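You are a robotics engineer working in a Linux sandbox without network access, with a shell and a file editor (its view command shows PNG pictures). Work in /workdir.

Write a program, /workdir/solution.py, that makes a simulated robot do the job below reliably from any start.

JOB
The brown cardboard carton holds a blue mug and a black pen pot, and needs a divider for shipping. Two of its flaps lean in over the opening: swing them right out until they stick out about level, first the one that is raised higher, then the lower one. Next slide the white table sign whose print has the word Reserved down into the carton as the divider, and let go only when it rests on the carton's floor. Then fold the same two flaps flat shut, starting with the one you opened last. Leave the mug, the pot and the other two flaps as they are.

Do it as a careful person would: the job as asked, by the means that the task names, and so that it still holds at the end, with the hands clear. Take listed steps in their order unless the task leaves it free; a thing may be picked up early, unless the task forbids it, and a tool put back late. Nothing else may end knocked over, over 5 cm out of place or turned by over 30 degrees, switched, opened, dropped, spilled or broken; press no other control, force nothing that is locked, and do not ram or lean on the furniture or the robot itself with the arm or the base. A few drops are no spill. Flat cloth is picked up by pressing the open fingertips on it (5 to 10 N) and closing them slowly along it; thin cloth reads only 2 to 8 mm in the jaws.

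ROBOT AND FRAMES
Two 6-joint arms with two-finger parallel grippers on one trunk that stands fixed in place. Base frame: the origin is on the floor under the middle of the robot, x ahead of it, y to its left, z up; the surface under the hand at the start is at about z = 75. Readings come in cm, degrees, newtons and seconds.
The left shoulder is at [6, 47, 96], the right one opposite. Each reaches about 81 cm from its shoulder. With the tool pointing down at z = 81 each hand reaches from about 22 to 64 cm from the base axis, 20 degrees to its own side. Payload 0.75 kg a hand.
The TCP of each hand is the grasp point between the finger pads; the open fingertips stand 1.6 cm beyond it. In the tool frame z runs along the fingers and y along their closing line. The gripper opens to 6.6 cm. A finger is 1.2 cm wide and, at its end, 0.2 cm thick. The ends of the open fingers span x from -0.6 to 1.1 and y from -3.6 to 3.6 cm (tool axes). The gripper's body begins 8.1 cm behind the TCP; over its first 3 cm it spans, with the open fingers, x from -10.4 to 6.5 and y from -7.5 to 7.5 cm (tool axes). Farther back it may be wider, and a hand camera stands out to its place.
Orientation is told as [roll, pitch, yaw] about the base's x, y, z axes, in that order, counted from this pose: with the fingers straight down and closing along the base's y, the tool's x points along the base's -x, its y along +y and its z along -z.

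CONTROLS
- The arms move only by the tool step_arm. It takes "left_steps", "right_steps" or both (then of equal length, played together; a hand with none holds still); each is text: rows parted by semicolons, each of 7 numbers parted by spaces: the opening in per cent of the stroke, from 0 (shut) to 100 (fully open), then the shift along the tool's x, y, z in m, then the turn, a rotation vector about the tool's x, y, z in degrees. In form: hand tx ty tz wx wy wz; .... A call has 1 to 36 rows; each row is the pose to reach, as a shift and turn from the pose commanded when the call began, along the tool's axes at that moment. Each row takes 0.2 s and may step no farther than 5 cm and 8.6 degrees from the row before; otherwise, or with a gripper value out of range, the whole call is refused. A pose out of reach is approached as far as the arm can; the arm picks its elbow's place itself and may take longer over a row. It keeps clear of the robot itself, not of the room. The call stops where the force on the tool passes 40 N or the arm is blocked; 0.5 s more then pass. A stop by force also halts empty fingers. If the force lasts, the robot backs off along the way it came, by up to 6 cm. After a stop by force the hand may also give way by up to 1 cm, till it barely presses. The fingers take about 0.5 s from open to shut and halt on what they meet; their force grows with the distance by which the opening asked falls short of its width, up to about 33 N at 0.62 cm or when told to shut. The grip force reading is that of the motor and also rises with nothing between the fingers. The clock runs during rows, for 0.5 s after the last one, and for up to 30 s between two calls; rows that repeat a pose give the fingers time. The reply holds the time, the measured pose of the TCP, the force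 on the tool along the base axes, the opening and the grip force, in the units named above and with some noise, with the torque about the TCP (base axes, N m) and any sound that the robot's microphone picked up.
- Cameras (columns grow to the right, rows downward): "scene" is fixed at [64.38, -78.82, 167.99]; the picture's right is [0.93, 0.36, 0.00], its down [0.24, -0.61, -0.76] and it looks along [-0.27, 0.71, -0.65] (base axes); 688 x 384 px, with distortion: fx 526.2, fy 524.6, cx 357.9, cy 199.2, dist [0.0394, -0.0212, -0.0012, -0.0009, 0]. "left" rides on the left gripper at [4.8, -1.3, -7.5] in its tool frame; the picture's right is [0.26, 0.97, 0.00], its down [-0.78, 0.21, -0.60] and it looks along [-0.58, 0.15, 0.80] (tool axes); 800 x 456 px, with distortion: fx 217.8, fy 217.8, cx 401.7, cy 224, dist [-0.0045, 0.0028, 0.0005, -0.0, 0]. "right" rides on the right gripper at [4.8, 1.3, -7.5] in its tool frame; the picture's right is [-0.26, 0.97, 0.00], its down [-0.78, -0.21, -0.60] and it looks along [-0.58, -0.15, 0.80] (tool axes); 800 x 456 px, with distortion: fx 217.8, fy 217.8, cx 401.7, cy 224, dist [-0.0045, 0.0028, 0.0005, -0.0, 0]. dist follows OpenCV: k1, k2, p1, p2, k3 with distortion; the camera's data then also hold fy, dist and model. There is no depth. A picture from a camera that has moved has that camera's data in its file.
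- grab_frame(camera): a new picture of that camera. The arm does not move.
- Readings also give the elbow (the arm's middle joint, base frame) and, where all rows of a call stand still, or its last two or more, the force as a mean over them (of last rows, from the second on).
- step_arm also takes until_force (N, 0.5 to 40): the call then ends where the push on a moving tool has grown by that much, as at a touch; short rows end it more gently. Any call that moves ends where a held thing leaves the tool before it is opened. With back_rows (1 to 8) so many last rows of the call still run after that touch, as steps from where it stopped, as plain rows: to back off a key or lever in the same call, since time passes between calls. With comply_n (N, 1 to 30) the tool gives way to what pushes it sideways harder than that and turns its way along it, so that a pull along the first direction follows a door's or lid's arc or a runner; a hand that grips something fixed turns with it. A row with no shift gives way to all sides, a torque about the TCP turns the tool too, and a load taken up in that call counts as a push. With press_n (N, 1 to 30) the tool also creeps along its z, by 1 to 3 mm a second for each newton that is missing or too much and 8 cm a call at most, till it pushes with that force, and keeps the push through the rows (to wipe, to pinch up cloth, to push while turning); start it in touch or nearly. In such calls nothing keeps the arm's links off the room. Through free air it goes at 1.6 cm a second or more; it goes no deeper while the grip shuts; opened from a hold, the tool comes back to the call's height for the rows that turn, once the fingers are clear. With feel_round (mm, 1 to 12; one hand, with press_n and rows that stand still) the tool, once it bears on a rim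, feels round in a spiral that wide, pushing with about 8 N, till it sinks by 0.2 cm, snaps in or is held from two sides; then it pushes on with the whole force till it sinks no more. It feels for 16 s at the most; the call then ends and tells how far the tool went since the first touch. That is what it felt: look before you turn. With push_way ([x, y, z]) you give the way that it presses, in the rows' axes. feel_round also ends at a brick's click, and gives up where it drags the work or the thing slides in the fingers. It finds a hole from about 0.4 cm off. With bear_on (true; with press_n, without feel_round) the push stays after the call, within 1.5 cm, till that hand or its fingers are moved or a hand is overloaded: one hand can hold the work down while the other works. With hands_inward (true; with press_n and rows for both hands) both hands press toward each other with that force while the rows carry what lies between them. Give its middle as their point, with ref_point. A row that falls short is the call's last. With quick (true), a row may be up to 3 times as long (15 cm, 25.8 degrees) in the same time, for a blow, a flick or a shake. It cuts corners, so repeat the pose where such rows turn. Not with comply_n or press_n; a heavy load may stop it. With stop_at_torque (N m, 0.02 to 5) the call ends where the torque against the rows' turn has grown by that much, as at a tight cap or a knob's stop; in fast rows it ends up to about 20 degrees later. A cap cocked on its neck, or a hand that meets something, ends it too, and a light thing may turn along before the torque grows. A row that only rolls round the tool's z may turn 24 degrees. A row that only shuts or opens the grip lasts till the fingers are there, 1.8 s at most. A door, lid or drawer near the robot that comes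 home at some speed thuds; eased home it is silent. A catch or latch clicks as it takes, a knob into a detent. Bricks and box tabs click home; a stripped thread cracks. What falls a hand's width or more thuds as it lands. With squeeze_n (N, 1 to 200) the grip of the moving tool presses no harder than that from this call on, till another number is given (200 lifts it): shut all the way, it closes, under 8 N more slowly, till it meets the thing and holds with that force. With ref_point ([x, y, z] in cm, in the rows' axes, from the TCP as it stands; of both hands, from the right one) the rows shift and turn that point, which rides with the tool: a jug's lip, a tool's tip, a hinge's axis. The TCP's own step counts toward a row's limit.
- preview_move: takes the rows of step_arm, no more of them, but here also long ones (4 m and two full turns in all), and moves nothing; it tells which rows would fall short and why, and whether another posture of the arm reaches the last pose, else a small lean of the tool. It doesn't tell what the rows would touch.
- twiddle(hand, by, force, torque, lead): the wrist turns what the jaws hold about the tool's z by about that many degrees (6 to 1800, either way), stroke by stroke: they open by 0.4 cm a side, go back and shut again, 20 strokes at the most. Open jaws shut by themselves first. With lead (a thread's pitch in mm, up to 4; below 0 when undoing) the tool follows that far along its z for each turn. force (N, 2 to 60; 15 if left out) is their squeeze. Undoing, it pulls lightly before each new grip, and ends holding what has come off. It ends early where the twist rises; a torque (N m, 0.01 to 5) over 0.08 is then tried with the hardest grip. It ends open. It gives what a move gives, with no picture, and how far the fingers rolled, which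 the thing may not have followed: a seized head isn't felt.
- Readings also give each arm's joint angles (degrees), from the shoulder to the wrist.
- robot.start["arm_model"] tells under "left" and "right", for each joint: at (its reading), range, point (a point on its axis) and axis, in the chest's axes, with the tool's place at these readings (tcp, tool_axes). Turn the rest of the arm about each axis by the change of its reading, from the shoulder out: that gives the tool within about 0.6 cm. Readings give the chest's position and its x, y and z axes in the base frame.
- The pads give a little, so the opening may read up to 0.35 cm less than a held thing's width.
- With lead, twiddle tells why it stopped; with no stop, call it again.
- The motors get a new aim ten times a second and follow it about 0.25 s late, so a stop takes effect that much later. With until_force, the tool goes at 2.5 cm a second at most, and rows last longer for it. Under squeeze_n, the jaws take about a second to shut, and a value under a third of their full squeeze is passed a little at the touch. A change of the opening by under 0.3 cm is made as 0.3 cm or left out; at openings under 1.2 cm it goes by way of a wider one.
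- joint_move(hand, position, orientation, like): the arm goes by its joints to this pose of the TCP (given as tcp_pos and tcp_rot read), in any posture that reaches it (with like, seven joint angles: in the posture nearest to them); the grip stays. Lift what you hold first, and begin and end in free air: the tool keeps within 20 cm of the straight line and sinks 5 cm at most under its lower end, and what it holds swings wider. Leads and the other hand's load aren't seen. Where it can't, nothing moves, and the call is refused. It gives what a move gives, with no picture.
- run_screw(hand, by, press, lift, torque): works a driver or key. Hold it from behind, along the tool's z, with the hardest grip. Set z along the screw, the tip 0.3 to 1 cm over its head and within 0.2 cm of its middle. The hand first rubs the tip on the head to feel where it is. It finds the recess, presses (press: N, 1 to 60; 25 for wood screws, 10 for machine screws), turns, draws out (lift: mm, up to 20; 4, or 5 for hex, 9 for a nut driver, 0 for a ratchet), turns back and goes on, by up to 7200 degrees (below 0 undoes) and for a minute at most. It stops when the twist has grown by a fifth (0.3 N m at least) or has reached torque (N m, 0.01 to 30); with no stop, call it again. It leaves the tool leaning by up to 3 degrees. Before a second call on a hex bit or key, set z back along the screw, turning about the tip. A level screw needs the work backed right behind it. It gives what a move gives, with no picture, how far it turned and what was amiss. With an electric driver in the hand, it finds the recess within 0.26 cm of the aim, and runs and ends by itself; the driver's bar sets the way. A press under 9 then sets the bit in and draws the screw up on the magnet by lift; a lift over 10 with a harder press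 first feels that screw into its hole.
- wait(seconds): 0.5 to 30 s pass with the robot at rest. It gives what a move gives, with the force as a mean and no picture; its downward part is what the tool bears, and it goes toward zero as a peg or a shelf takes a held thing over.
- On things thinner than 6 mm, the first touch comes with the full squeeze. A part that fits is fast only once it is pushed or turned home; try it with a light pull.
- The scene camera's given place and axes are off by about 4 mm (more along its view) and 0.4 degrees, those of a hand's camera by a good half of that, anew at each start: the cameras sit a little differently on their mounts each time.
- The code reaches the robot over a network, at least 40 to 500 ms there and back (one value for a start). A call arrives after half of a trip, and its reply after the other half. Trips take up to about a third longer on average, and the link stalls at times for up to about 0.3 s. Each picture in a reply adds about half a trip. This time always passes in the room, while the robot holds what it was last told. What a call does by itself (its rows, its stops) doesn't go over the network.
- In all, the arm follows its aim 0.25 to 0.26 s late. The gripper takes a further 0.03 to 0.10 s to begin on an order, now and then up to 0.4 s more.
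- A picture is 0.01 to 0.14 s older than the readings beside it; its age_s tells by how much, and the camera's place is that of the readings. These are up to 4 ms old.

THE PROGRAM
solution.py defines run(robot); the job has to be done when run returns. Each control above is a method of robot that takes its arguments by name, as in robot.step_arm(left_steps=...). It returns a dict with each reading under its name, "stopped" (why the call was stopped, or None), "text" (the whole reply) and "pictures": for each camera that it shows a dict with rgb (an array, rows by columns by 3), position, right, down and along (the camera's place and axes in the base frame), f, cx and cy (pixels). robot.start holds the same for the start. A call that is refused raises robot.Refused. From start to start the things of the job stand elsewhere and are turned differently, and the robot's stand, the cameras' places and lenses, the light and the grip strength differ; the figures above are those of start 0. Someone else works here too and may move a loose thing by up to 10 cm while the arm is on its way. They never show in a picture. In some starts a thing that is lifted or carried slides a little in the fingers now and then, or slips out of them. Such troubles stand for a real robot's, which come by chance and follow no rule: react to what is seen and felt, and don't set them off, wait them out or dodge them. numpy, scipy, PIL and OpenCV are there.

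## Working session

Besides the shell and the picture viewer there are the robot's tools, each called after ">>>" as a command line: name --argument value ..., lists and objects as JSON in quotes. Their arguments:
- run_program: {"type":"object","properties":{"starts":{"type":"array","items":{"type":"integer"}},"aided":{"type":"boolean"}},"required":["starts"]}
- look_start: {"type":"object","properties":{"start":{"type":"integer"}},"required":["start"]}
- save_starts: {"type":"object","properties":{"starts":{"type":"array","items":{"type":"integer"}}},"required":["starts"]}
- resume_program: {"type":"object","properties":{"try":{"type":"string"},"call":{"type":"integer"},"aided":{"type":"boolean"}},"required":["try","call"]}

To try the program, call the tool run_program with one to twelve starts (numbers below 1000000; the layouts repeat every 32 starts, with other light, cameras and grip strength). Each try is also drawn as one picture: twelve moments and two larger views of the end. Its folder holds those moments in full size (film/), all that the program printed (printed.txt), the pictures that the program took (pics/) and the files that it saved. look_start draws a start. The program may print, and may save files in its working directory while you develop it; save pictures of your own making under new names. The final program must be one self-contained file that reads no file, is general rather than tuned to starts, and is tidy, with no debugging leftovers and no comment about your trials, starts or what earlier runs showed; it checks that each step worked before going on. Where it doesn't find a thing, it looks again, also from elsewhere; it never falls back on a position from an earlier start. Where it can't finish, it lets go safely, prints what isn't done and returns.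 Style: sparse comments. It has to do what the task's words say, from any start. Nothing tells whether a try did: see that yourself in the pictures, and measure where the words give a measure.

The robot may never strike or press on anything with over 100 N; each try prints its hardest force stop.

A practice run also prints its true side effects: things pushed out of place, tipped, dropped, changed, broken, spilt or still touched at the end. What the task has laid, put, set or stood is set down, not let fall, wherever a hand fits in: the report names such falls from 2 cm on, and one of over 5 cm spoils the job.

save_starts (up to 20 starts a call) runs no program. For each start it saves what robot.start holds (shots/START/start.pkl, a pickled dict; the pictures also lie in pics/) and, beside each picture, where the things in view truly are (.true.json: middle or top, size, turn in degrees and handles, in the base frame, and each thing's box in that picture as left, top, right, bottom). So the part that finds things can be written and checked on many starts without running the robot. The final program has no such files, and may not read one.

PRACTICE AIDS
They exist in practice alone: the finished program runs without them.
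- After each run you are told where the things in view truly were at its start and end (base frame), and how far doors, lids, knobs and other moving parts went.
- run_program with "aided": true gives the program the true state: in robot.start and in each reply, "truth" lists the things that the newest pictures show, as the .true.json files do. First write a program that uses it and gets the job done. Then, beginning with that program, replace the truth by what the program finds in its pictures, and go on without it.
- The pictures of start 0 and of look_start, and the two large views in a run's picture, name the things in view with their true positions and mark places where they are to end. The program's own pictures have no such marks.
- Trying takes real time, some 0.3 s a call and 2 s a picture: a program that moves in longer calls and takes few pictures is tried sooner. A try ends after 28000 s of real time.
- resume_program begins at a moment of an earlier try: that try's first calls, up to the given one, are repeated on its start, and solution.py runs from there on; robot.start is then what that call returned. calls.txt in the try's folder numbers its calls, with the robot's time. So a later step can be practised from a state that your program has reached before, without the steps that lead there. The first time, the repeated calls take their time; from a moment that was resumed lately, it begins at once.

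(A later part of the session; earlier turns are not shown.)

>>> run_program --starts '[0,2,3,4,5,6]' --aided true

```text
start 0: the program ran to its end; ended at 444 s after 166 calls; force stops 0; side effects: none; picture: runs/010_start0/film.png
truly, at the start (base frame, cm): carton near flap middle [40.8, 15.9, 94.0], turned to -35.1 degrees (shut -90.0, open 104.0); carton far flap middle [43.4, -2.7, 91.9], turned to -60.2 degrees (shut -90.0, open 72.0); table sign middle [38.5, 36.3, 80.4], turned -94.0 degrees; carton wall flap middle [27.8, 3.6, 96.6], turned to 3.0 degrees (shut -90.0, open 3.0); pen pot middle [32.8, 4.3, 80.3], turned -172.0 degrees; open carton middle [42.2, 5.6, 82.0], turned -172.0 degrees; mug middle [51.9, 5.1, 80.1], turned -82.0 degrees; carton room flap middle [61.2, 8.3, 85.0], turned to 128.2 degrees (shut -90.0, open 128.0)
truly, at the end (base frame, cm): carton near flap middle [41.2, 13.0, 88.5], turned to -90.0 degrees (shut -90.0, open 104.0); carton far flap middle [43.2, -1.8, 88.5], turned to -90.0 degrees (shut -90.0, open 72.0); table sign middle [42.4, 4.7, 80.8], turned -82.0 degrees; place card middle [20.0, -48.8, 75.1], turned -85.0 degrees; place card middle [20.0, -65.8, 75.1], turned -92.0 degrees
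truly, parts that move: carton near flap turns from -90 (shut) to 104 (open) degrees: -35.1 at the start, -90 to 100.8 on the way, -90 at the end; carton far flap turns from -90 (shut) to 72 (open) degrees: -60.2 at the start, -90 to 78.5 on the way, -90 at the end; carton wall flap turns from -90 (shut) to 3 (open) degrees: 3 at the start, 3 to 3.1 on the way, 3.1 at the end; carton room flap turns from -90 (shut) to 128 (open) degrees: 128.2 at the start, 128.2 to 128.9 on the way, 128.9 at the end; right cable flap turns from 0 (shut) to 100 (open) degrees: -0 at the start, -0 to -0 on the way, -0 at the end
   fit_sign [40.7 47.4 80.   5.9 -0.4 88.8] share 0.55 left [0.5 0.4 0.5 1.4 1.1 1.2]
        fit_sign [40.9 47.9 80.   5.4 -0.4 89.2] share 0.66 left [0.5 0.4 0.4 1.4 0.9 1.3]
 112  311s see_held()  C [ 42.5   5.6 187.9 101.3  78.2   3.8 127.8] dC [ 0.3  0.  -0.1] true [97.6, 78.3, 3.0] dS [-0.1  0.9 -0.7] yaw 0 tilt 0/1 [41s]
 115  321s track_carton() True C [ 42.6   5.8 187.6  98.5  78.9   4.  128.1] dC [ 0.4  0.2 -0.4] true [97.6, 78.3, 3.0] dS [-0.1  0.8 -0.7] yaw 0 tilt 0/1 [0s]
down 2.5 [-0.1  0.1  2.3] [ 2.8 -1.8  4. ]
down 2.0 [-0.   0.1  1.9] [ 4.4 -3.4  4.6]
down 1.5 [-0.1  0.1  1.3] [ 1.9 -2.4  4.7]
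down 1.0 [-0.1  0.1  0.8] [ 3.3 -2.3  4.2]
down 0.5 [-0.1  0.   0.4] [ 3.8 -3.   4.9]
down 0.0 [-0. -0. -0.] [ 3.7 -2.7  4.9]
down -0.5 [ 0.  -0.1 -0.2] [ 2.  -2.3  7.2]
down -1.0 [ 0.1 -0.2 -0.2] [ 2.5 -1.7 12.8]
 130  350s set_down()  C [ 42.6   5.8 187.6  98.5  78.9   4.  128.1] dC [ 0.4  0.2 -0.4] true [97.7, 78.5, 3.0] dS [0.3 1.2 0. ] yaw -0 tilt 0/0 [41s]
 134  357s track_carton() True C [ 42.6   5.8 187.8  98.4  79.    3.5 127.8] dC [ 0.4  0.2 -0.2] true [97.7, 78.5, 3.0] dS [0.3 1.2 0. ] yaw -0 tilt 0/0 [2s]
        plan_swing cost 0.1 right finger 0 to -92
 140  376s track_carton() True C [ 42.6   5.9 187.6  98.5  79.    3.9 128.1] dC [ 0.4  0.3 -0.4] true [97.7, 78.5, 3.0] dS [0.3 1.2 0. ] yaw -0 tilt 0/0 [0s]
        peek -82.8 [-15.9 -13.6  -0.7]
  !! call 143 step_arm ['heard: thud']
        peek -90.0 [11.3  4.  14. ]
        peek -90.0 [-1.7 -2.2 -8.9]
 146  389s stroke(1, -92) right C [ 42.6   5.8 187.8  98.4 -90.    3.5 127.8] dC [ 0.4  0.2 -0.2] true [97.9, -90.0, 3.0] dS [0.3 1.2 0. ] yaw -0 tilt 0/0 [39s]
 150  396s track_carton(1,) True C [ 42.6   5.5 187.6  98.  -89.4   3.5 127.3] dC [ 0.4 -0.1 -0.4] true [97.9, -90.0, 3.0] dS [0.3 1.2 0. ] yaw -0 tilt 0/0 [2s]
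        plan_swing cost 0.4 left finger 1 to -91
 155  416s track_carton() True C [ 42.7   5.5 187.5  98.1 -89.7   3.9 128.2] dC [ 0.5 -0.1 -0.5] true [97.9, -90.0, 3.0] dS [0.3 1.2 0. ] yaw -0 tilt 0/0 [0s]
        peek -78.0 [ 4.6 -0.7  5.6]
  !! call 158 step_arm ['heard: thud']
        peek -90.0 [11.9 -0.8 13.8]
        peek -90.0 [10.1 -4.4 -3.9]
 161  428s stroke(0, -92) left C [ 42.6   5.5 187.6 -90.  -89.4   3.5 127.3] dC [ 0.4 -0.1 -0.4] true [-90.0, -90.0, 3.1] dS [0.3 1.2 0. ] yaw -0 tilt 0/0 [41s]
 165  436s track_carton(0,) True C [ 42.7   5.5 187.7 -89.4 -89.1   4.1 127.9] dC [ 0.5 -0.1 -0.3] true [-90.0, -90.0, 3.1] dS [0.3 1.2 0. ] yaw -0 tilt 0/0 [2s]

start 2: the program ran to its end; ended at 337 s after 146 calls; force stops 0; side effects: none; picture: runs/010_start2/film.png
truly, at the start (base frame, cm): carton near flap middle [48.5, -4.6, 94.0], turned to -35.1 degrees (shut -90.0, open 104.0); carton far flap middle [60.4, 10.0, 91.9], turned to -60.2 degrees (shut -90.0, open 72.0); table sign middle [48.7, 41.9, 80.4], turned 158.0 degrees; carton room flap middle [40.2, 15.6, 85.0], turned to 128.2 degrees (shut -90.0, open 128.0); rubber stamp middle [38.0, -72.0, 78.9], turned -90.0 degrees; mug middle [48.9, 10.9, 80.1], turned 51.0 degrees; place card middle [34.2, -56.0, 75.1], turned -92.0 degrees; ink pad middle [31.4, -87.0, 75.6], turned -90.0 degrees; ink pad lid middle [38.9, -87.0, 75.5], turned to 178.0 degrees (shut 0.0, open 178.0); open carton middle [55.1, 3.5, 82.0], turned -39.0 degrees; microfibre cloth middle [56.8, -54.8, 75.3], its own corners [[69.6, -66.2, 75.3], [68.4, -42.9, 75.4], [44.8, -43.9, 75.3], [45.9, -67.2, 75.3]], 100% lying open; carton wall flap middle [66.4, -5.7, 96.6], turned to 3.0 degrees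 (shut -90.0, open 3.0); place card middle [34.2, -39.0, 75.1], turned -85.0 degrees
truly, at the end (base frame, cm): carton near flap middle [50.4, -2.3, 88.5], turned to -90.0 degrees (shut -90.0, open 104.0); carton far flap middle [59.8, 9.3, 88.5], turned to -90.0 degrees (shut -90.0, open 72.0); table sign middle [56.7, 3.6, 80.8], turned 52.0 degrees; place card middle [34.2, -56.0, 75.1], turned -92.0 degrees; place card middle [34.2, -39.0, 75.1], turned -85.0 degrees
truly, parts that move: carton near flap turns from -90 (shut) to 104 (open) degrees: -35.1 at the start, -90 to 100.1 on the way, -90 at the end; carton far flap turns from -90 (shut) to 72 (open) degrees: -60.2 at the start, -90 to 72.1 on the way, -90 at the end; carton room flap turns from -90 (shut) to 128 (open) degrees: 128.2 at the start, 128.2 to 128.7 on the way, 128.7 at the end; ink pad lid turns from 0 (shut) to 178 (open) degrees: 178 at the start, 178 to 178 on the way, 178 at the end; carton wall flap turns from -90 (shut) to 3 (open) degrees: 3 at the start, 3 to 3 on the way, 3 at the end; right cable flap turns from 0 (shut) to 100 (open) degrees: -0 at the start, -0 to -0 on the way, -0 at the end
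3  0.4] yaw 1 tilt 0/0 [48s]
        fit_sign [30.4 14.1 89.  -1.8 -0.7 60.1] share 0.82 left [0.4 0.2 0.4 0.8 1.2 0.8]
  91  227s see_held()  C [ 54.9   3.3 320.8  99.1  73.4   2.3 126.8] dC [-0.2 -0.2 -0.2] true [99.9, 72.0, 3.0] dS [-0.6  0.4 -0.1] yaw 0 tilt 2/0 [15s]
  93  232s track_carton() True C [ 54.8   3.4 320.7  98.5  72.8   2.3 126.8] dC [-0.3 -0.1 -0.2] true [99.9, 72.0, 3.0] dS [-0.6  0.3 -0. ] yaw 0 tilt 2/0 [3s]
down 2.5 [ 0.  -0.   2.6] [5.  5.6 4.8]
down 2.0 [0.1 0.1 2.3] [5.3 4.8 4.8]
down 1.5 [0.  0.  1.7] [4.4 5.3 4.5]
down 1.0 [ 0.1 -0.1  1.3] [5.1 5.2 4.4]
down 0.5 [-0.  -0.2  0.3] [-13.2 -11.3   2.5]
down 0.0 [ 0.1 -0.2 -0. ] [-8.9 -9.5  2.5]
down -0.5 [ 0.2 -0.1 -0.3] [-5.1 -4.2  4.3]
down -1.0 [ 0.3 -0.  -0.3] [-2.7 -2.9  6.4]
down -1.5 [ 0.4  0.1 -0.4] [7.5 7.4 9.2]
 109  257s set_down()  C [ 54.8   3.4 320.7  98.5  72.8   2.3 126.8] dC [-0.3 -0.1 -0.2] true [99.9, 72.1, 3.0] dS [-1.   0.8  0. ] yaw 1 tilt 0/0 [35s]
 113  263s track_carton() True C [ 54.9   3.4 320.7  98.6  72.6   2.3 127. ] dC [-0.2 -0.1 -0.2] true [99.9, 72.1, 3.0] dS [-1.   0.8  0. ] yaw 1 tilt 0/0 [0s]
        plan_swing cost 0.1 left finger 0 to -92
 119  278s track_carton() True C [ 54.9   3.5 320.8  98.5  72.5   2.2 127. ] dC [-0.2  0.  -0.2] true [99.9, 72.1, 3.0] dS [-1.   0.8  0. ] yaw 1 tilt 0/0 [0s]
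        peek -80.2 [-15.9   7.1   0.2]
  !! call 122 step_arm ['heard: thud']
        peek -90.0 [-21.2  10.5   4.5]
        peek -90.0 [-0.7  0.5 -8.1]
 125  288s stroke(1, -92) left C [ 54.9   3.4 320.7  98.6 -90.    2.3 127. ] dC [-0.2 -0.1 -0.2] true [100.1, -90.0, 3.0] dS [-1.   0.9  0. ] yaw 1 tilt 0/0 [31s]
 129  294s track_carton(1,) True C [ 54.8   3.4 320.8  99.8 -89.9   2.5 127.4] dC [-0.3 -0.1 -0.2] true [100.1, -90.0, 3.0] dS [-1.   0.9  0. ] yaw 1 tilt 0/0 [2s]
        plan_swing cost 0.7 right finger 1 to -92
 135  313s track_carton() True C [ 54.9   3.4 320.9  99.6 -90.1   2.6 127.8] dC [-0.2 -0.1 -0. ] true [100.1, -90.0, 3.0] dS [-1.   0.9  0. ] yaw 1 tilt 0/0 [0s]
        peek -82.9 [-12.7 -18.1   1.4]
  !! call 138 step_arm ['heard: thud']
        peek -90.0 [ -9.1 -10.    8. ]
        peek -90.0 [-0.9 -1.8 -8.8]
 141  324s stroke(0, -92) right C [ 54.8   3.4 320.8 -90.  -89.9   2.5 127.4] dC [-0.3 -0.1 -0.2] true [-90.0, -90.0, 3.0] dS [-1.   0.9  0. ] yaw 1 tilt 0/0 [38s]
 145  330s track_carton(0,) True C [ 54.8   3.4 320.7 -89.3 -90.2   2.7 127.9] dC [-0.3 -0.1 -0.3] true [-90.0, -90.0, 3.0] dS [-1.   0.9  0. ] yaw 1 tilt 0/0 [2s]

start 3: the program ran to its end; ended at 399 s after 145 calls; force stops 0; side effects: carton was pushed out of place; picture: runs/010_start3/film.png
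truly, at the start (base frame, cm): carton near flap middle [37.7, 0.7, 94.0], turned to -35.1 degrees (shut -90.0, open 104.0); carton far flap middle [41.5, -17.7, 91.9], turned to -60.2 degrees (shut -90.0, open 72.0); table sign middle [46.9, 37.9, 80.4], turned -124.0 degrees; carton top [39.8, -9.5, 75.4], turned -168.0 degrees; carton wall flap middle [25.6, -12.5, 96.6], turned to 3.0 degrees (shut -90.0, open 3.0); pen pot middle [30.5, -11.4, 80.3], turned -168.0 degrees; open carton middle [39.8, -9.5, 82.0], turned -168.0 degrees; mug middle [49.5, -9.3, 80.1], turned -78.0 degrees; carton room flap middle [58.6, -5.6, 85.0], turned to 128.2 degrees (shut -90.0, open 128.0); place card middle [35.0, -47.2, 75.1], turned -85.0 degrees
truly, at the end (base frame, cm): carton near flap middle [45.3, -0.9, 88.5], turned to -90.0 degrees (shut -90.0, open 104.0); carton far flap middle [47.2, -15.8, 88.5], turned to -90.0 degrees (shut -90.0, open 72.0); table sign middle [45.4, -8.5, 80.8], turned -82.0 degrees; place card middle [35.0, -47.2, 75.1], turned -85.0 degrees
truly, parts that move: carton near flap turns from -90 (shut) to 104 (open) degrees: -35.1 at the start, -90 to 102.4 on the way, -90 at the end; carton far flap turns from -90 (shut) to 72 (open) degrees: -60.2 at the start, -90 to 72.5 on the way, -90 at the end; carton wall flap turns from -90 (shut) to 3 (open) degrees: 3 at the start, -1.8 to 3 on the way, -0.9 at the end; carton room flap turns from -90 (shut) to 128 (open) degrees: 128.2 at the start, 128.2 to 129.3 on the way, 129.3 at the end; right cable flap turns from 0 (shut) to 100 (open) degrees: -0 at the start, -0 to -0 on the way, -0 at the end; back leaf of the table 9 card turns from 0 (shut) to 180 (open) degrees: -0 at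 the start, -0 to -0 on the way, -0 at the end
 72.5, -0.9] dS [-0.3  0.6 -0. ] yaw 1 tilt 0/0 [4s]
  90  269s pick()  C [ 46.2  -8.  187.1 101.6  73.6  -0.3 127.6] dC [-0.   0.4  0.1] true [102.1, 72.5, -0.9] dS [-0.2  0.8 -0. ] yaw 1 tilt 0/1 [37s]
        fit_sign [47.  39.3 78.6  0.1  0.6 57. ] share 0.82 left [0.7 0.4 0.7 1.3 1.2 1.1]
  94  277s see_held()  C [ 46.2  -8.  187.1 101.6  73.6  -0.3 127.6] dC [-0.   0.4  0.1] true [102.1, 72.5, -0.9] dS [-0.1  1.4  0.5] yaw 1 tilt 1/0 [14s]
  96  285s track_carton() True C [ 46.2  -7.9 187.1 101.5  74.   -0.3 127.7] dC [-0.1  0.5  0.1] true [102.1, 72.5, -0.9] dS [-0.1  1.4  0.3] yaw 1 tilt 1/1 [0s]
down 2.5 [-0.1  0.1  2.2] [ 6.8 -7.6  3.4]
down 2.0 [-0.1 -0.1  1.9] [ 3.8 -5.   4.6]
down 1.5 [-0.1 -0.   1.4] [ 5.6 -5.1  4.5]
down 1.0 [-0.1 -0.1  1.1] [ 4.6 -4.1  5.4]
down 0.5 [ 0.1 -0.2  1.1] [ 12.1 -11.9  12.6]
 108  308s set_down()  C [ 46.2  -7.9 187.1 101.5  74.   -0.3 127.7] dC [-0.1  0.5  0.1] true [102.2, 72.5, -0.9] dS [0.5 1.5 0. ] yaw 1 tilt 0/0 [31s]
 112  314s track_carton() True C [ 46.2  -7.8 187.2 101.5  74.3  -0.  127.9] dC [-0.   0.6  0.1] true [102.2, 72.5, -0.9] dS [0.5 1.5 0. ] yaw 1 tilt 0/0 [0s]
        plan_swing cost 0.1 right finger 0 to -92
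 118  332s track_carton() True C [ 46.2  -7.9 187.1 101.5  74.1  -0.4 127.8] dC [-0.1  0.5  0. ] true [102.2, 72.5, -0.9] dS [0.5 1.5 0. ] yaw 1 tilt 0/0 [0s]
        peek -78.3 [4.9 1.1 5.4]
  !! call 121 step_arm ['heard: thud']
        peek -90.0 [-12.5  -7.9   7.2]
        peek -90.0 [-1.8 -0.8 -8.4]
 124  343s stroke(1, -92) right C [ 46.2  -7.8 187.2 101.5 -90.   -0.  127.9] dC [-0.   0.6  0.1] true [102.4, -90.0, -0.9] dS [0.5 1.5 0. ] yaw 1 tilt 0/0 [36s]
 128  350s track_carton(1,) True C [ 46.1  -8.2 187.3 100.7 -89.7  -0.2 127.6] dC [-0.1  0.2  0.2] true [102.4, -90.0, -0.9] dS [0.5 1.5 0. ] yaw 1 tilt 0/0 [2s]
        plan_swing cost 0.4 left finger 1 to -92
 134  370s track_carton() True C [ 46.3  -8.  187.1 100.7 -89.1  -0.1 127.4] dC [0.  0.4 0.1] true [102.4, -90.0, -0.9] dS [0.5 1.5 0. ] yaw 1 tilt 0/0 [0s]
        peek -80.2 [-14.3  11.    1.6]
  !! call 137 step_arm ['heard: thud']
        peek -90.0 [ 5.7 -0.7 11.4]
        peek -90.0 [-4.   3.8 -9.1]
 140  383s stroke(0, -92) left C [ 46.1  -8.2 187.3 -90.  -89.7  -0.2 127.6] dC [-0.1  0.2  0.2] true [-90.0, -90.0, -0.9] dS [0.5 1.5 0. ] yaw 1 tilt 0/0 [41s]
 144  391s track_carton(0,) True C [ 46.2  -8.  187.1 -89.9 -90.3  -0.1 128.2] dC [-0.1  0.4  0.1] true [-90.0, -90.0, -0.9] dS [0.5 1.5 0. ] yaw 1 tilt 0/0 [2s]

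start 4: the program ran to its end; ended at 368 s after 141 calls; force stops 0; side effects: none; picture: runs/010_start4/film.png
truly, at the start (base frame, cm): carton near flap middle [33.4, 4.0, 94.0], turned to -35.1 degrees (shut -90.0, open 104.0); carton far flap middle [43.6, -11.7, 91.9], turned to -60.2 degrees (shut -90.0, open 72.0); table sign middle [36.4, 27.0, 80.4], turned -163.0 degrees; carton top [39.0, -4.7, 75.4], turned -147.0 degrees; carton wall flap middle [26.8, -12.6, 96.6], turned to 3.0 degrees (shut -90.0, open 3.0); pen pot middle [31.0, -9.8, 80.3], turned -147.0 degrees; open carton middle [39.0, -4.7, 82.0], turned -147.0 degrees; mug middle [47.9, -1.0, 80.1], turned -57.0 degrees; carton room flap middle [55.1, 5.7, 85.0], turned to 128.2 degrees (shut -90.0, open 128.0)
truly, at the end (base frame, cm): carton near flap middle [34.9, 1.6, 88.5], turned to -90.0 degrees (shut -90.0, open 104.0); carton far flap middle [43.1, -11.0, 88.5], turned to -90.0 degrees (shut -90.0, open 72.0); table sign middle [39.0, -4.8, 80.8], turned -58.0 degrees; place card middle [29.0, -54.0, 75.1], turned -85.0 degrees; carton wall flap middle [26.8, -12.6, 96.6], turned to 3.1 degrees (shut -90.0, open 3.0)
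truly, parts that move: carton near flap turns from -90 (shut) to 104 (open) degrees: -35.1 at the start, -90 to 100.3 on the way, -90 at the end; carton far flap turns from -90 (shut) to 72 (open) degrees: -60.2 at the start, -90 to 73.4 on the way, -90 at the end; carton wall flap turns from -90 (shut) to 3 (open) degrees: 3 at the start, 3 to 3.1 on the way, 3.1 at the end; carton room flap turns from -90 (shut) to 128 (open) degrees: 128.2 at the start, 128.2 to 128.8 on the way, 128.8 at the end; right cable flap turns from 0 (shut) to 100 (open) degrees: -0 at the start, -0 to -0 on the way, -0 at the end
.1  -4.8 212.3 101.2  72.9   4.  127.2] dC [ 0.1 -0.1 -0.8] true [100.0, 73.3, 3.0] dS [ 1.1 -0.2 -0.1] yaw -1 tilt 1/1 [48s]
        fit_sign [37.5 32.7 77.9  2.1 -1.4 16.3] share 0.91 left [0.3 0.3 0.3 1.  1.2 1.1]
  90  244s see_held()  C [ 39.1  -4.8 212.3 101.2  72.9   4.  127.2] dC [ 0.1 -0.1 -0.8] true [100.0, 73.3, 3.0] dS [ 0.6 -0.2 -0.3] yaw -1 tilt 2/1 [16s]
  92  253s track_carton() True C [ 39.1  -4.8 212.2 100.9  73.2   4.  127.2] dC [ 0.1 -0.1 -0.8] true [100.0, 73.3, 3.0] dS [ 0.5 -0.2 -0.4] yaw -1 tilt 2/1 [0s]
down 2.5 [-0.2  0.   2.4] [ 2.8 -4.1  5. ]
down 2.0 [-0.2  0.   1.9] [ 3.5 -4.6  5.4]
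down 1.5 [-0.2 -0.1  1.5] [ 2.8 -4.2  5.4]
down 1.0 [-0.2 -0.1  1. ] [ 3.9 -4.1  4.9]
down 0.5 [-0.2 -0.1  0.6] [ 2.7 -3.8  6.6]
down 0.0 [-0.  -0.2  0.5] [  7.  -10.    8.7]
down -0.5 [ 0.  -0.3  0.4] [ 3.4 -4.5 12.1]
 106  281s set_down()  C [ 39.1  -4.8 212.2 100.9  73.2   4.  127.2] dC [ 0.1 -0.1 -0.8] true [100.1, 73.4, 3.0] dS [ 0.2 -0.4  0. ] yaw -0 tilt 0/0 [39s]
 110  287s track_carton() True C [ 39.2  -5.  212.1 101.1  72.9   3.8 127.9] dC [ 0.2 -0.3 -0.9] true [100.1, 73.4, 3.0] dS [ 0.2 -0.4  0. ] yaw -0 tilt 0/0 [0s]
        plan_swing cost 0.1 right finger 0 to -91
 115  302s track_carton() True C [ 39.1  -4.8 212.2 101.1  73.1   4.  127.7] dC [ 0.1 -0.1 -0.8] true [100.1, 73.4, 3.0] dS [ 0.2 -0.4  0. ] yaw -0 tilt 0/0 [0s]
        peek -79.2 [ 2.4 -0.2  5.7]
  !! call 118 step_arm ['heard: thud']
        peek -90.0 [-3.3 -5.4  9.3]
        peek -90.0 [-0.2 -0.8 -9.1]
 121  313s stroke(1, -92) right C [ 39.2  -5.  212.1 101.1 -90.    3.8 127.9] dC [ 0.2 -0.3 -0.9] true [100.3, -90.0, 3.0] dS [ 0.2 -0.4  0. ] yaw -0 tilt 0/0 [32s]
 125  321s track_carton(1,) True C [ 39.2  -5.1 212.2 100.9 -89.8   4.1 127.7] dC [ 0.2 -0.4 -0.8] true [100.3, -90.0, 3.0] dS [ 0.2 -0.4  0. ] yaw -0 tilt 0/0 [2s]
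        plan_swing cost 0.4 left finger 1 to -91
 130  339s track_carton() True C [ 39.3  -5.  212.2 100.7 -89.7   3.9 127.5] dC [ 0.3 -0.3 -0.8] true [100.3, -90.0, 3.0] dS [ 0.2 -0.4  0. ] yaw -0 tilt 0/0 [0s]
        peek -77.6 [-16.2  13.8   0.1]
        peek -90.0 [-11.4  14.    6.9]
        peek -90.0 [ 2.6 -1.1 -7.6]
 136  352s stroke(0, -92) left C [ 39.2  -5.1 212.2 -90.  -89.8   4.1 127.7] dC [ 0.2 -0.4 -0.8] true [-90.0, -90.0, 3.1] dS [ 0.2 -0.4  0. ] yaw -0 tilt 0/0 [40s]
 140  360s track_carton(0,) True C [ 39.2  -5.2 212.2 -89.2 -89.9   3.8 127.8] dC [ 0.2 -0.5 -0.9] true [-90.0, -90.0, 3.1] dS [ 0.2 -0.4  0. ] yaw -0 tilt 0/0 [3s]

start 5: the program ran to its end; ended at 395 s after 162 calls; force stops 0; side effects: none; picture: runs/010_start5/film.png
truly, at the start (base frame, cm): carton near flap middle [33.5, -9.3, 94.0], turned to -35.1 degrees (shut -90.0, open 104.0); carton far flap middle [42.0, -26.1, 91.9], turned to -60.2 degrees (shut -90.0, open 72.0); table sign middle [44.9, 20.4, 80.4], turned -105.0 degrees; carton wall flap middle [25.2, -25.2, 96.6], turned to 3.0 degrees (shut -90.0, open 3.0); pen pot middle [29.7, -22.9, 80.3], turned -153.0 degrees; open carton middle [38.2, -18.6, 82.0], turned -153.0 degrees
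truly, at the end (base frame, cm): carton near flap middle [34.8, -11.9, 88.5], turned to -90.0 degrees (shut -90.0, open 104.0); carton far flap middle [41.6, -25.3, 88.5], turned to -90.0 degrees (shut -90.0, open 72.0); table sign middle [38.1, -18.8, 80.8], turned 116.0 degrees; carton wall flap middle [25.2, -25.2, 96.6], turned to 3.1 degrees (shut -90.0, open 3.0); place card middle [30.0, -58.5, 75.1], turned -85.0 degrees
truly, parts that move: carton near flap turns from -90 (shut) to 104 (open) degrees: -35.1 at the start, -90 to 100.3 on the way, -90 at the end; carton far flap turns from -90 (shut) to 72 (open) degrees: -60.2 at the start, -90 to 73.3 on the way, -90 at the end; carton wall flap turns from -90 (shut) to 3 (open) degrees: 3 at the start, 3 to 3.1 on the way, 3.1 at the end; carton room flap turns from -90 (shut) to 128 (open) degrees: 128.2 at the start, 128.2 to 128.8 on the way, 128.8 at the end; left cable flap turns from 0 (shut) to 100 (open) degrees: -0 at the start, -0 to -0 on the way, -0 at the end
 4.1]
down 1.0 [ 0.1 -0.1  0.8] [1.1 2.2 4.1]
down 0.5 [ 0.1 -0.1  0.4] [2.4 2.6 3.8]
down 0.0 [ 0.1 -0.1  0.2] [1.3 2.9 9.4]
down -0.5 [0.2 0.  0.1] [ 1.7  2.5 18.7]
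down -1.0 [0.3 0.1 0.1] [ 1.6  1.3 23. ]
 110  277s set_down()  C [ 38.4 -18.6 207.1 100.5  73.4   3.6 128. ] dC [ 0.2 -0.   0.1] true [100.1, 73.3, 3.0] dS [0.3 0.2 0. ] yaw 1 tilt 0/0 [40s]
 114  284s track_carton() True C [ 38.5 -18.5 207.1 100.9  73.7   3.  128.2] dC [0.3 0.  0.1] true [100.1, 73.3, 3.0] dS [0.3 0.2 0. ] yaw 1 tilt 0/0 [0s]
        plan_swing cost 0.1 right finger 0 to -92
 120  302s track_carton() True C [ 38.4 -18.6 207.1 100.6  73.7   3.4 128.2] dC [ 0.2 -0.1  0.1] true [100.1, 73.3, 3.0] dS [0.3 0.2 0. ] yaw 1 tilt 0/0 [0s]
        peek -78.7 [-15.9  -6.5   0.2]
  !! call 123 step_arm ['heard: thud']
        peek -90.0 [-12.1  -5.9   6.3]
        peek -90.0 [-1.3  0.  -7.7]
 126  312s stroke(1, -92) right C [ 38.5 -18.5 207.1 100.9 -90.    3.  128.2] dC [0.3 0.  0.1] true [100.3, -90.0, 3.0] dS [0.3 0.2 0. ] yaw 1 tilt 0/0 [32s]
 130  319s track_carton(1,) True C [ 38.6 -18.7 207.2 100.1 -89.5   3.  127.9] dC [ 0.4 -0.1  0.2] true [100.3, -90.0, 3.0] dS [0.3 0.2 0. ] yaw 1 tilt 0/0 [2s]
        plan_swing cost 0.5 left finger 1 to -92
 137  343s track_carton() True C [ 38.5 -18.5 207.3 100.4 -92.1   3.4 128.1] dC [0.3 0.  0.3] true [100.3, -90.0, 3.0] dS [0.3 0.2 0. ] yaw 1 tilt 0/0 [0s]
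        peek -76.0 [-7.6 12.7  1. ]
  !! call 140 step_arm ['heard: thud']
        peek -90.0 [-3.2  6.9  5.5]
        peek -90.0 [ 0.   0.3 -8.1]
 143  356s stroke(0, -92) left C [ 38.6 -18.7 207.2 -90.  -89.5   3.  127.9] dC [ 0.4 -0.1  0.2] true [-90.0, -90.0, 3.0] dS [0.3 0.2 0. ] yaw 1 tilt 0/0 [46s]
 147  362s track_carton(0,) True C [ 38.4 -18.5 207.2 -84.4 -90.4   3.9 128.2] dC [0.2 0.  0.2] true [-90.0, -90.0, 3.0] dS [0.3 0.2 0. ] yaw 1 tilt 0/0 [2s]
        plan_swing cost 0.0 right finger 0 to -92
 151  376s track_carton() True C [ 38.7 -18.6 207.2 -88.8 -89.3   4.3 129.7] dC [ 0.5 -0.   0.1] true [-90.0, -90.0, 3.0] dS [0.3 0.2 0. ] yaw 1 tilt 0/0 [0s]
        peek -90.0 [-0.5  5.8 10.5]
        peek -90.0 [ 1.1  9.7 14.2]
        peek -90.0 [-0.6  0.4 -7.8]
 157  381s stroke(0, -92) right C [ 38.4 -18.5 207.2 -90.  -90.4   3.9 128.2] dC [0.2 0.  0.4] true [-90.0, -90.0, 3.1] dS [0.3 0.2 0. ] yaw 1 tilt 0/0 [21s]
 161  388s track_carton(0,) True C [ 38.7 -18.6 207.  -89.6 -90.3   4.  129.8] dC [ 0.5 -0.   0.2] true [-90.0, -90.0, 3.1] dS [0.3 0.2 0. ] yaw 1 tilt 0/0 [2s]

start 6: the program ran to its end; ended at 389 s after 152 calls; force stops 0; side effects: none; picture: runs/010_start6/film.png
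truly, at the start (base frame, cm): carton near flap middle [56.0, -14.8, 94.0], turned to -35.1 degrees (shut -90.0, open 104.0); carton far flap middle [57.1, 4.0, 91.9], turned to -60.2 degrees (shut -90.0, open 72.0); table sign middle [52.9, 29.4, 80.4], turned 124.0 degrees; carton room flap middle [37.4, -3.3, 85.0], turned to 128.2 degrees (shut -90.0, open 128.0); rubber stamp middle [38.0, -87.0, 78.9], turned -90.0 degrees; place card middle [30.0, -58.6, 75.1], turned -92.0 degrees; mug middle [47.2, -2.1, 80.1], turned 87.0 degrees; microfibre cloth middle [56.8, -69.8, 75.3], its own corners [[69.6, -81.2, 75.3], [68.4, -57.9, 75.4], [44.8, -58.9, 75.3], [45.9, -82.2, 75.3]], 100% lying open; ink pad middle [31.4, -102.0, 75.6], turned -90.0 degrees; ink pad lid middle [38.9, -102.0, 75.5], turned to 178.0 degrees (shut 0.0, open 178.0); open carton middle [56.6, -4.4, 82.0], turned -3.0 degrees; place card middle [30.0, -41.6, 75.1], turned -85.0 degrees; back leaf of the table 9 card middle [30.0, -41.6, 75.0], turned to -0.0 degrees (shut 0.0, open 180.0)
truly, at the end (base frame, cm): carton near flap middle [56.2, -11.9, 88.5], turned to -90.0 degrees (shut -90.0, open 104.0); carton far flap middle [57.0, 3.1, 88.5], turned to -90.0 degrees (shut -90.0, open 72.0); table sign middle [56.3, -4.3, 80.8], turned 82.0 degrees; place card middle [30.0, -58.6, 75.1], turned -92.0 degrees; place card middle [30.0, -41.6, 75.1], turned -85.0 degrees
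truly, parts that move: carton near flap turns from -90 (shut) to 104 (open) degrees: -35.1 at the start, -90 to 100.1 on the way, -90 at the end; carton far flap turns from -90 (shut) to 72 (open) degrees: -60.2 at the start, -90 to 82.4 on the way, -90 at the end; carton room flap turns from -90 (shut) to 128 (open) degrees: 128.2 at the start, 128.2 to 128.8 on the way, 128.8 at the end; ink pad lid turns from 0 (shut) to 178 (open) degrees: 178 at the start, 178 to 178 on the way, 178 at the end; back leaf of the table 9 card turns from 0 (shut) to 180 (open) degrees: -0 at the start, -0 to -0 on the way, -0 at the end; carton wall flap turns from -90 (shut) to 3 (open) degrees: 3 at the start, 3 to 3 on the way, 3 at the end; right cable flap turns from 0 (shut) to 100 (open) degrees: -0 at the start, -0 to -0 on the way, -0 at the end
fit_sign [27.1 11.3 82.2 -0.7  1.  88.8] share 0.90 left [0.5 0.4 0.5 1.  1.4 1.2]
  92  253s see_held()  C [ 57.5  -4.9 356.7 100.9  89.2   1.  127.4] dC [ 0.9 -0.5 -0.1] true [99.8, 82.3, 3.0] dS [ 1.2 -0.5 -0.9] yaw 1 tilt 1/1 [19s]
  94  260s track_carton() True C [ 57.4  -4.9 356.5 100.9  87.7   1.1 127.4] dC [ 0.8 -0.5 -0.2] true [99.8, 82.3, 3.0] dS [ 1.2 -0.5 -0.8] yaw 1 tilt 1/1 [1s]
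down 2.5 [ 0.2 -0.1  2.7] [3.8 2.  4.8]
down 2.0 [ 0.  -0.1  1.9] [5.7 3.1 3.6]
down 1.5 [ 0.  -0.1  1.5] [3.8 3.4 4.3]
down 1.0 [-0.  -0.2  1. ] [4.3 1.6 5.1]
down 0.5 [ 0.1 -0.1  0.5] [-2.3 -2.2  3.2]
down 0.0 [ 0.1 -0.1 -0.1] [-9.9 -5.7 -0.2]
down -0.5 [ 0.  -0.1 -0.3] [1.5 1.8 4.7]
down -1.0 [ 0.1  0.1 -0.6] [3.4 1.7 5.2]
down -1.5 [ 0.2  0.1 -1. ] [4.5 3.1 5.3]
down -2.0 [ 0.2  0.  -1.2] [5.3 3.8 9.8]
down -2.5 [ 0.3  0.1 -1.3] [-1.6 -1.4 11.3]
 114  292s set_down()  C [ 57.4  -4.9 356.5 100.9  87.7   1.1 127.4] dC [ 0.8 -0.5 -0.2] true [99.9, 82.4, 3.0] dS [ 0.8 -0.5  0. ] yaw 1 tilt 0/0 [44s]
 118  298s track_carton() True C [ 57.4  -4.7 356.7 100.9  85.9   1.8 127.8] dC [ 0.8 -0.3 -0.1] true [99.9, 82.4, 3.0] dS [ 0.8 -0.5  0. ] yaw 1 tilt 0/0 [2s]
        plan_swing cost 0.2 left finger 0 to -92
 124  317s track_carton() True C [ 57.2  -4.8 356.8 100.6  81.3   1.8 128.3] dC [ 0.6 -0.4  0. ] true [99.9, 82.4, 3.0] dS [ 0.8 -0.5  0. ] yaw 1 tilt 0/0 [0s]
        peek -78.4 [-22.1  16.9  -1.6]
  !! call 127 step_arm ['heard: thud']
        peek -90.0 [ 9.1 -2.7 12. ]
        peek -90.0 [-2.9  2.9 -8.7]
 130  329s stroke(1, -92) left C [ 57.4  -4.7 356.7 100.9 -90.    1.8 127.8] dC [ 0.8 -0.3 -0.1] true [100.1, -90.0, 3.0] dS [ 0.8 -0.5  0. ] yaw 1 tilt 0/0 [36s]
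 134  335s track_carton(1,) True C [ 57.3  -4.6 356.9  99.9 -89.    2.  128.3] dC [ 0.7 -0.2  0.1] true [100.1, -90.0, 3.0] dS [ 0.8 -0.5  0. ] yaw 1 tilt 0/0 [2s]
        plan_swing cost 0.4 right finger 1 to -92
 141  360s track_carton() True C [ 57.3  -4.6 356.9  99.8 -89.3   1.9 128.9] dC [ 0.7 -0.2  0.1] true [100.1, -90.0, 3.0] dS [ 0.8 -0.5  0. ] yaw 1 tilt 0/0 [3s]
        peek -78.5 [-21.4 -11.9   0. ]
        peek -90.0 [-0.1 -2.4 10.5]
        peek -90.0 [-0.4 -0.1 -7.9]
 147  374s stroke(0, -92) right C [ 57.3  -4.6 356.9 -90.  -89.    2.  128.3] dC [ 0.7 -0.2  0.1] true [-90.0, -90.0, 3.0] dS [ 0.8 -0.5  0. ] yaw 1 tilt 0/0 [49s]
 151  381s track_carton(0,) True C [ 57.4  -4.5 356.8 -87.1 -87.3   1.8 128.9] dC [ 0.8 -0.1  0.1] true [-90.0, -90.0, 3.0] dS [ 0.8 -0.5  0. ] yaw 1 tilt 0/0 [2s]
```

```bash
cd /workdir; cut -c1-170 runs/010_start3/printed.txt | head -70; for s in 0 6; do grep -E "peek|stroke|track_carton\(" runs/010_start$s/printed.txt | cut -c1-140 | head -22; done
```

```text
   5   12s find_carton()  C [ 39.6  -9.6 191.6 -36.1 -60.    3.4 127. ] dC [-0.2 -0.1 -0.1] true [-35.1, -60.2, 3.0] [7s]
  26   74s calibrate()  C [ 39.8  -9.2 191.8 -35.9 -60.9   4.1 127.1] dC [-0.   0.3  0.1] true [-35.1, -60.2, 3.0] [81s]
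     offsets [array([ 0.4,  0.1,  0.1, -4.1,  0.5, -0.1]), array([ 0. , -0.1, -0. , -0.3,  1.2,  2. ])] scene [ 0.4  0.  -0.   0.3 -0.1 -0.1] 7
  26   74s find_desk()  C [ 39.8  -9.2 191.8 -35.9 -60.9   4.1 127.1] dC [-0.   0.3  0.1] true [-35.1, -60.2, 3.0] [8s]
     desk [ 84.9 -41.3]
        fit_sign [47.1 39.2 75.   0.   0.  56.2] share 0.79 left [1.4 1.  0.  0.1 0.1 1. ]
        fit_sign [46.8 38.4 75.  -0.  -0.  57. ] share 0.92 left [0.5 0.4 0.  0.1 0.1 1.1]
        fit_sign [46.7 38.6 75.  -0.  -0.  56.8] share 0.93 left [0.4 0.3 0.  0.1 0.1 0.8]
        word_match 0.60
        fit_sign [46.7 38.3 75.  -0.  -0.  56.3] share 0.80 left [0.5 0.5 0.  0.1 0.1 1. ]
        fit_sign [46.7 38.5 75.  -0.  -0.  56.7] share 0.89 left [0.3 0.3 0.  0.1 0.1 0.6]
        word_match 0.63
  34   98s inspect_sign(1,)  C [ 39.8  -9.2 191.8 -35.9 -60.9   4.1 127.1] dC [-0.   0.3  0.1] true [-35.1, -60.2, 3.0] [28s]
  34   98s find_sign()  C [ 39.8  -9.2 191.8 -35.9 -60.9   4.1 127.1] dC [-0.   0.3  0.1] true [-35.1, -60.2, 3.0] dS [-0.2  0.6 -0. ] yaw 1 tilt 0/0 [43s]
        plan_swing cost 0.4 right finger 1 to 98
  40  120s track_carton() True C [ 39.7  -9.2 192.  -35.9 -60.6   3.7 126.8] dC [-0.1  0.3  0.3] true [-35.1, -60.2, 3.0] dS [-0.2  0.6 -0. ] yaw 1 tilt 0/0 [0s]
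        peek 90.5 [2.5 6.1 5.7]
        peek 100.5 [2.1 6.6 6.5]
        peek 100.9 [ -2.8 -24.   -4.4]
  46  133s stroke(0, 98) right C [ 39.8  -9.2 191.8  98.  -60.9   4.1 127.1] dC [-0.   0.3  0.1] true [100.9, -60.4, 3.0] dS [-0.2  0.6 -0. ] yaw 1 tilt 0/0 [47s]
  50  142s track_carton(0,) True C [ 39.7  -9.3 191.8 -90.2 -60.    3.7 126.8] dC [-0.1  0.2  0.1] true [100.9, -60.4, 3.0] dS [-0.2  0.6 -0. ] yaw 1 tilt 0/0 [3s]
        plan_swing cost 52.6 right finger 1 to 98
  56  187s track_carton() True C [ 46.2  -8.2 187.2 -90.4 -60.5  -0.9 127.3] dC [ 0.   0.2 -0. ] true [101.9, -60.5, -1.8] dS [-0.2  0.6 -0. ] yaw 1 tilt 0/0 [3s]
  56  187s stroke(0, 98) right C [ 46.2  -8.2 187.2 -90.4 -60.5  -0.9 127.3] dC [ 0.   0.2 -0. ] true [101.9, -60.5, -1.8] dS [-0.2  0.6 -0. ] yaw 1 tilt 0/0 [80s]
  61  204s track_carton(0,) True C [ 46.3  -8.1 187.1 101.1 -61.2  -1.1 127.4] dC [0.  0.3 0. ] true [102.0, -60.5, -1.8] dS [-0.2  0.6 -0. ] yaw 1 tilt 0/0 [6s]
        plan_swing cost 0.6 right finger 1 to 72
  65  219s track_carton() True C [ 46.2  -8.1 187.2 100.6 -60.4  -1.2 127.3] dC [-0.1  0.3  0.1] true [102.0, -60.5, -1.8] dS [-0.2  0.6 -0. ] yaw 1 tilt 0/0 [0s]
        peek 61.2 [3.5 1.7 5.4]
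        peek 72.3 [-0.6 -0.6  2. ]
        peek 72.5 [-18.6 -10.9  -4.2]
  71  229s stroke(1, 72) right C [ 46.3  -8.1 187.1 101.1  72.   -1.1 127.4] dC [0.  0.3 0. ] true [102.1, 72.5, -0.9] dS [-0.2  0.6 -0. ] yaw 1 tilt 0/0 [31s]
  75  236s track_carton(1,) True C [ 46.2  -8.  187.1 101.6  73.6  -0.3 127.6] dC [-0.   0.4  0.1] true [102.1, 72.5, -0.9] dS [-0.2  0.6 -0. ] yaw 1 tilt 0/0 [2s]
        fit_sign [46.4 38.4 75.  -0.  -0.  57. ] share 0.78 left [0.5 0.4 0.  0.1 0.1 1.2]
        fit_sign [46.7 38.5 75.  -0.  -0.  56.9] share 0.92 left [0.4 0.3 0.  0.1 0.1 0.9]
        word_match 0.60
  79  245s inspect_sign(0,)  C [ 46.2  -8.  187.1 101.6  73.6  -0.3 127.6] dC [-0.   0.4  0.1] true [102.1, 72.5, -0.9] dS [-0.2  0.6 -0. ] yaw 1 tilt 0/0 [11s]
        plan_sign cost 2.9 left [8.  0.  8.8] left False
  86  265s grasp()  C [ 46.2  -8.  187.1 101.6  73.6  -0.3 127.6] dC [-0.   0.4  0.1] true [102.1, 72.5, -0.9] dS [-0.3  0.6 -0. ] yaw 1 tilt 0/0 [4s]
  90  269s pick()  C [ 46.2  -8.  187.1 101.6  73.6  -0.3 127.6] dC [-0.   0.4  0.1] true [102.1, 72.5, -0.9] dS [-0.2  0.8 -0. ] yaw 1 tilt 0/1 [37s]
        fit_sign [47.  39.3 78.6  0.1  0.6 57. ] share 0.82 left [0.7 0.4 0.7 1.3 1.2 1.1]
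  94  277s see_held()  C [ 46.2  -8.  187.1 101.6  73.6  -0.3 127.6] dC [-0.   0.4  0.1] true [102.1, 72.5, -0.9] dS [-0.1  1.4  0.5] yaw 1 tilt 1/0 [14s]
  96  285s track_carton() True C [ 46.2  -7.9 187.1 101.5  74.   -0.3 127.7] dC [-0.1  0.5  0.1] true [102.1, 72.5, -0.9] dS [-0.1  1.4  0.3] yaw 1 tilt 1/1 [0s]
down 2.5 [-0.1  0.1  2.2] [ 6.8 -7.6  3.4]
down 2.0 [-0.1 -0.1  1.9] [ 3.8 -5.   4.6]
down 1.5 [-0.1 -0.   1.4] [ 5.6 -5.1  4.5]
down 1.0 [-0.1 -0.1  1.1] [ 4.6 -4.1  5.4]
down 0.5 [ 0.1 -0.2  1.1] [ 12.1 -11.9  12.6]
 108  308s set_down()  C [ 46.2  -7.9 187.1 101.5  74.   -0.3 127.7] dC [-0.1  0.5  0.1] true [102.2, 72.5, -0.9] dS [0.5 1.5 0. ] yaw 1 tilt 0/0 [31s]
 112  314s track_carton() True C [ 46.2  -7.8 187.2 101.5  74.3  -0.  127.9] dC [-0.   0.6  0.1] true [102.2, 72.5, -0.9] dS [0.5 1.5 0. ] yaw 1 tilt 0/0 [0s]
        plan_swing cost 0.1 right finger 0 to -92
 118  332s track_carton() True C [ 46.2  -7.9 187.1 101.5  74.1  -0.4 127.8] dC [-0.1  0.5  0. ] true [102.2, 72.5, -0.9] dS [0.5 1.5 0. ] yaw 1 tilt 0/0 [0s]
        peek -78.3 [4.9 1.1 5.4]
  !! call 121 step_arm ['heard: thud']
        peek -90.0 [-12.5  -7.9   7.2]
        peek -90.0 [-1.8 -0.8 -8.4]
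 124  343s stroke(1, -92) right C [ 46.2  -7.8 187.2 101.5 -90.   -0.  127.9] dC [-0.   0.6  0.1] true [102.4, -90.0, -0.9] dS [0.5 1.5 0. ] yaw 1 tilt 0/0 [36s]
 128  350s track_carton(1,) True C [ 46.1  -8.2 187.3 100.7 -89.7  -0.2 127.6] dC [-0.1  0.2  0.2] true [102.4, -90.0, -0.9] dS [0.5 1.5 0. ] yaw 1 tilt 0/0 [2s]
        plan_swing cost 0.4 left finger 1 to -92
 134  370s track_carton() True C [ 46.3  -8.  187.1 100.7 -89.1  -0.1 127.4] dC [0.  0.4 0.1] true [102.4, -90.0, -0.9] dS [0.5 1.5 0. ] yaw 1 tilt 0/0 [0s]
        peek -80.2 [-14.3  11.    1.6]
  !! call 137 step_arm ['heard: thud']
        peek -90.0 [ 5.7 -0.7 11.4]
        peek -90.0 [-4.   3.8 -9.1]
 140  383s stroke(0, -92) left C [ 46.1  -8.2 187.3 -90.  -89.7  -0.2 127.6] dC [-0.1  0.2  0.2] true [-90.0, -90.0, -0.9] dS [0.5 1.5 0. ] yaw 1 tilt 0/0 [41s]
 144  391s track_carton(0,) True C [ 46.2  -8.  187.1 -89.9 -90.3  -0.1 128.2] dC [-0.1  0.4  0.1] true [-90.0, -90.0, -0.9] dS [0.5 1.5 0. ] yaw 1 tilt 0/0 [2s]
  44  137s track_carton() True C [ 42.6   5.6 187.7 -35.9 -38.5   3.7 127.1] dC [ 0.4  0.  -0.3] true [-35.1, -60.2, 3.0] dS [ 1.5 -0.4 -0. 
        peek 89.7 [-9.   3.7  1.9]
        peek 100.8 [-18.3   9.8  -0.2]
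        peek 100.8 [ 1.4  0.3 -7.9]
  50  147s stroke(0, 98) left C [ 42.6   5.4 187.9  98.  -38.3   3.4 127.3] dC [ 0.4 -0.2 -0.1] true [100.8, -60.4, 3.0] dS [ 1.5 -0.4 -0. ]
  54  156s track_carton(0,) True C [ 42.6   5.3 188.1 100.3 -38.5   3.7 127.2] dC [ 0.4 -0.3  0.1] true [100.8, -60.4, 3.0] dS [ 1.5 -0.4 -0
  59  177s track_carton() True C [ 42.5   5.4 187.8 100.6 -39.1   3.3 127. ] dC [ 0.3 -0.2 -0.2] true [100.8, -61.1, 3.0] dS [ 1.5 -0.4 -0. 
        peek -63.7 [1.9 2.1 4.1]
        peek -63.7 [2.3 2.7 3.8]
        peek -63.7 [-18.1 -18.4  -6. ]
  65  189s stroke(1, 72) right C [ 42.6   5.3 188.1 100.3  72.    3.7 127.2] dC [ 0.4 -0.3  0.1] true [100.8, -63.7, 3.0] dS [ 1.5 -0.4 -0. 
  69  196s track_carton(1,) True C [ 42.6   5.5 187.7 100.9 -64.1   3.7 127.6] dC [ 0.4 -0.1 -0.3] true [100.8, -63.7, 3.0] dS [ 1.5 -0.4 -0
  73  218s track_carton() True C [ 42.7   5.6 187.4 100.8 -63.7   4.  127.8] dC [ 0.5  0.  -0.6] true [100.8, -63.7, 3.0] dS [ 1.5 -0.4 -0. 
        peek 62.7 [-15.5  17.9   3.7]
        peek 73.2 [ 3.3 -2.3  4.9]
        peek 78.3 [ 17.8 -20.9  -6.7]
  79  228s stroke(1, 72) left C [ 42.6   5.5 187.7 100.9  72.    3.7 127.6] dC [ 0.4 -0.1 -0.3] true [100.8, 78.3, 3.0] dS [ 1.5 -0.4 -0. ] 
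  83  236s track_carton(1,) True C [ 42.5   5.6 187.9 101.3  78.2   3.8 127.8] dC [ 0.3  0.  -0.1] true [100.8, 78.3, 3.0] dS [ 1.5 -0.4 -0.
 115  321s track_carton() True C [ 42.6   5.8 187.6  98.5  78.9   4.  128.1] dC [ 0.4  0.2 -0.4] true [97.6, 78.3, 3.0] dS [-0.1  0.8 -0.7] 
 134  357s track_carton() True C [ 42.6   5.8 187.8  98.4  79.    3.5 127.8] dC [ 0.4  0.2 -0.2] true [97.7, 78.5, 3.0] dS [0.3 1.2 0. ] yaw
 140  376s track_carton() True C [ 42.6   5.9 187.6  98.5  79.    3.9 128.1] dC [ 0.4  0.3 -0.4] true [97.7, 78.5, 3.0] dS [0.3 1.2 0. ] yaw
        peek -82.8 [-15.9 -13.6  -0.7]
  35  115s track_carton() True C [ 57.3  -4.8 356.8 -36.5 -60.8   1.5 127.4] dC [ 0.7 -0.4  0. ] true [-35.1, -60.2, 3.0] dS [ 0.5 -0.1 -0. 
        peek 88.0 [0.5 3.5 5.6]
        peek 99.2 [0.2 3.8 6. ]
        peek 99.6 [  5.7   9.4 -10.9]
  41  125s stroke(0, 98) right C [ 57.3  -4.7 356.9  98.  -60.9   1.5 127.4] dC [ 0.7 -0.3  0.1] true [99.6, -60.4, 3.0] dS [ 0.5 -0.1 -0. ]
  45  133s track_carton(0,) True C [ 57.4  -4.6 356.9 100.5 -61.5   1.5 127.3] dC [ 0.8 -0.2  0.1] true [99.6, -60.4, 3.0] dS [ 0.5 -0.1 -0.
  50  153s track_carton() True C [ 57.3  -4.6 356.8  99.9 -60.8   1.8 127. ] dC [ 0.7 -0.2 -0. ] true [99.6, -60.4, 3.0] dS [ 0.5 -0.1 -0. ]
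        peek 67.2 [-15.3 -19.4   5. ]
        peek 78.7 [-3.7 -5.7  5. ]
        peek 82.3 [16.9 21.5 -8.9]
  56  163s stroke(1, 72) right C [ 57.4  -4.6 356.9 100.5  72.    1.5 127.3] dC [ 0.8 -0.2  0.1] true [99.8, 82.3, 3.0] dS [ 0.5 -0.1 -0. ] 
  60  170s track_carton(1,) True C [ 57.5  -4.9 356.7 100.9  89.2   1.  127.4] dC [ 0.9 -0.5 -0.1] true [99.8, 82.3, 3.0] dS [ 0.5 -0.1 -0. 
  94  260s track_carton() True C [ 57.4  -4.9 356.5 100.9  87.7   1.1 127.4] dC [ 0.8 -0.5 -0.2] true [99.8, 82.3, 3.0] dS [ 1.2 -0.5 -0.8] 
 118  298s track_carton() True C [ 57.4  -4.7 356.7 100.9  85.9   1.8 127.8] dC [ 0.8 -0.3 -0.1] true [99.9, 82.4, 3.0] dS [ 0.8 -0.5  0. ] 
 124  317s track_carton() True C [ 57.2  -4.8 356.8 100.6  81.3   1.8 128.3] dC [ 0.6 -0.4  0. ] true [99.9, 82.4, 3.0] dS [ 0.8 -0.5  0. ] 
        peek -78.4 [-22.1  16.9  -1.6]
        peek -90.0 [ 9.1 -2.7 12. ]
        peek -90.0 [-2.9  2.9 -8.7]
 130  329s stroke(1, -92) left C [ 57.4  -4.7 356.7 100.9 -90.    1.8 127.8] dC [ 0.8 -0.3 -0.1] true [100.1, -90.0, 3.0] dS [ 0.8 -0.5  0. 
 134  335s track_carton(1,) True C [ 57.3  -4.6 356.9  99.9 -89.    2.  128.3] dC [ 0.7 -0.2  0.1] true [100.1, -90.0, 3.0] dS [ 0.8 -0.5  0
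 141  360s track_carton() True C [ 57.3  -4.6 356.9  99.8 -89.3   1.9 128.9] dC [ 0.7 -0.2  0.1] true [100.1, -90.0, 3.0] dS [ 0.8 -0.5  0. 
        peek -78.5 [-21.4 -11.9   0. ]
```

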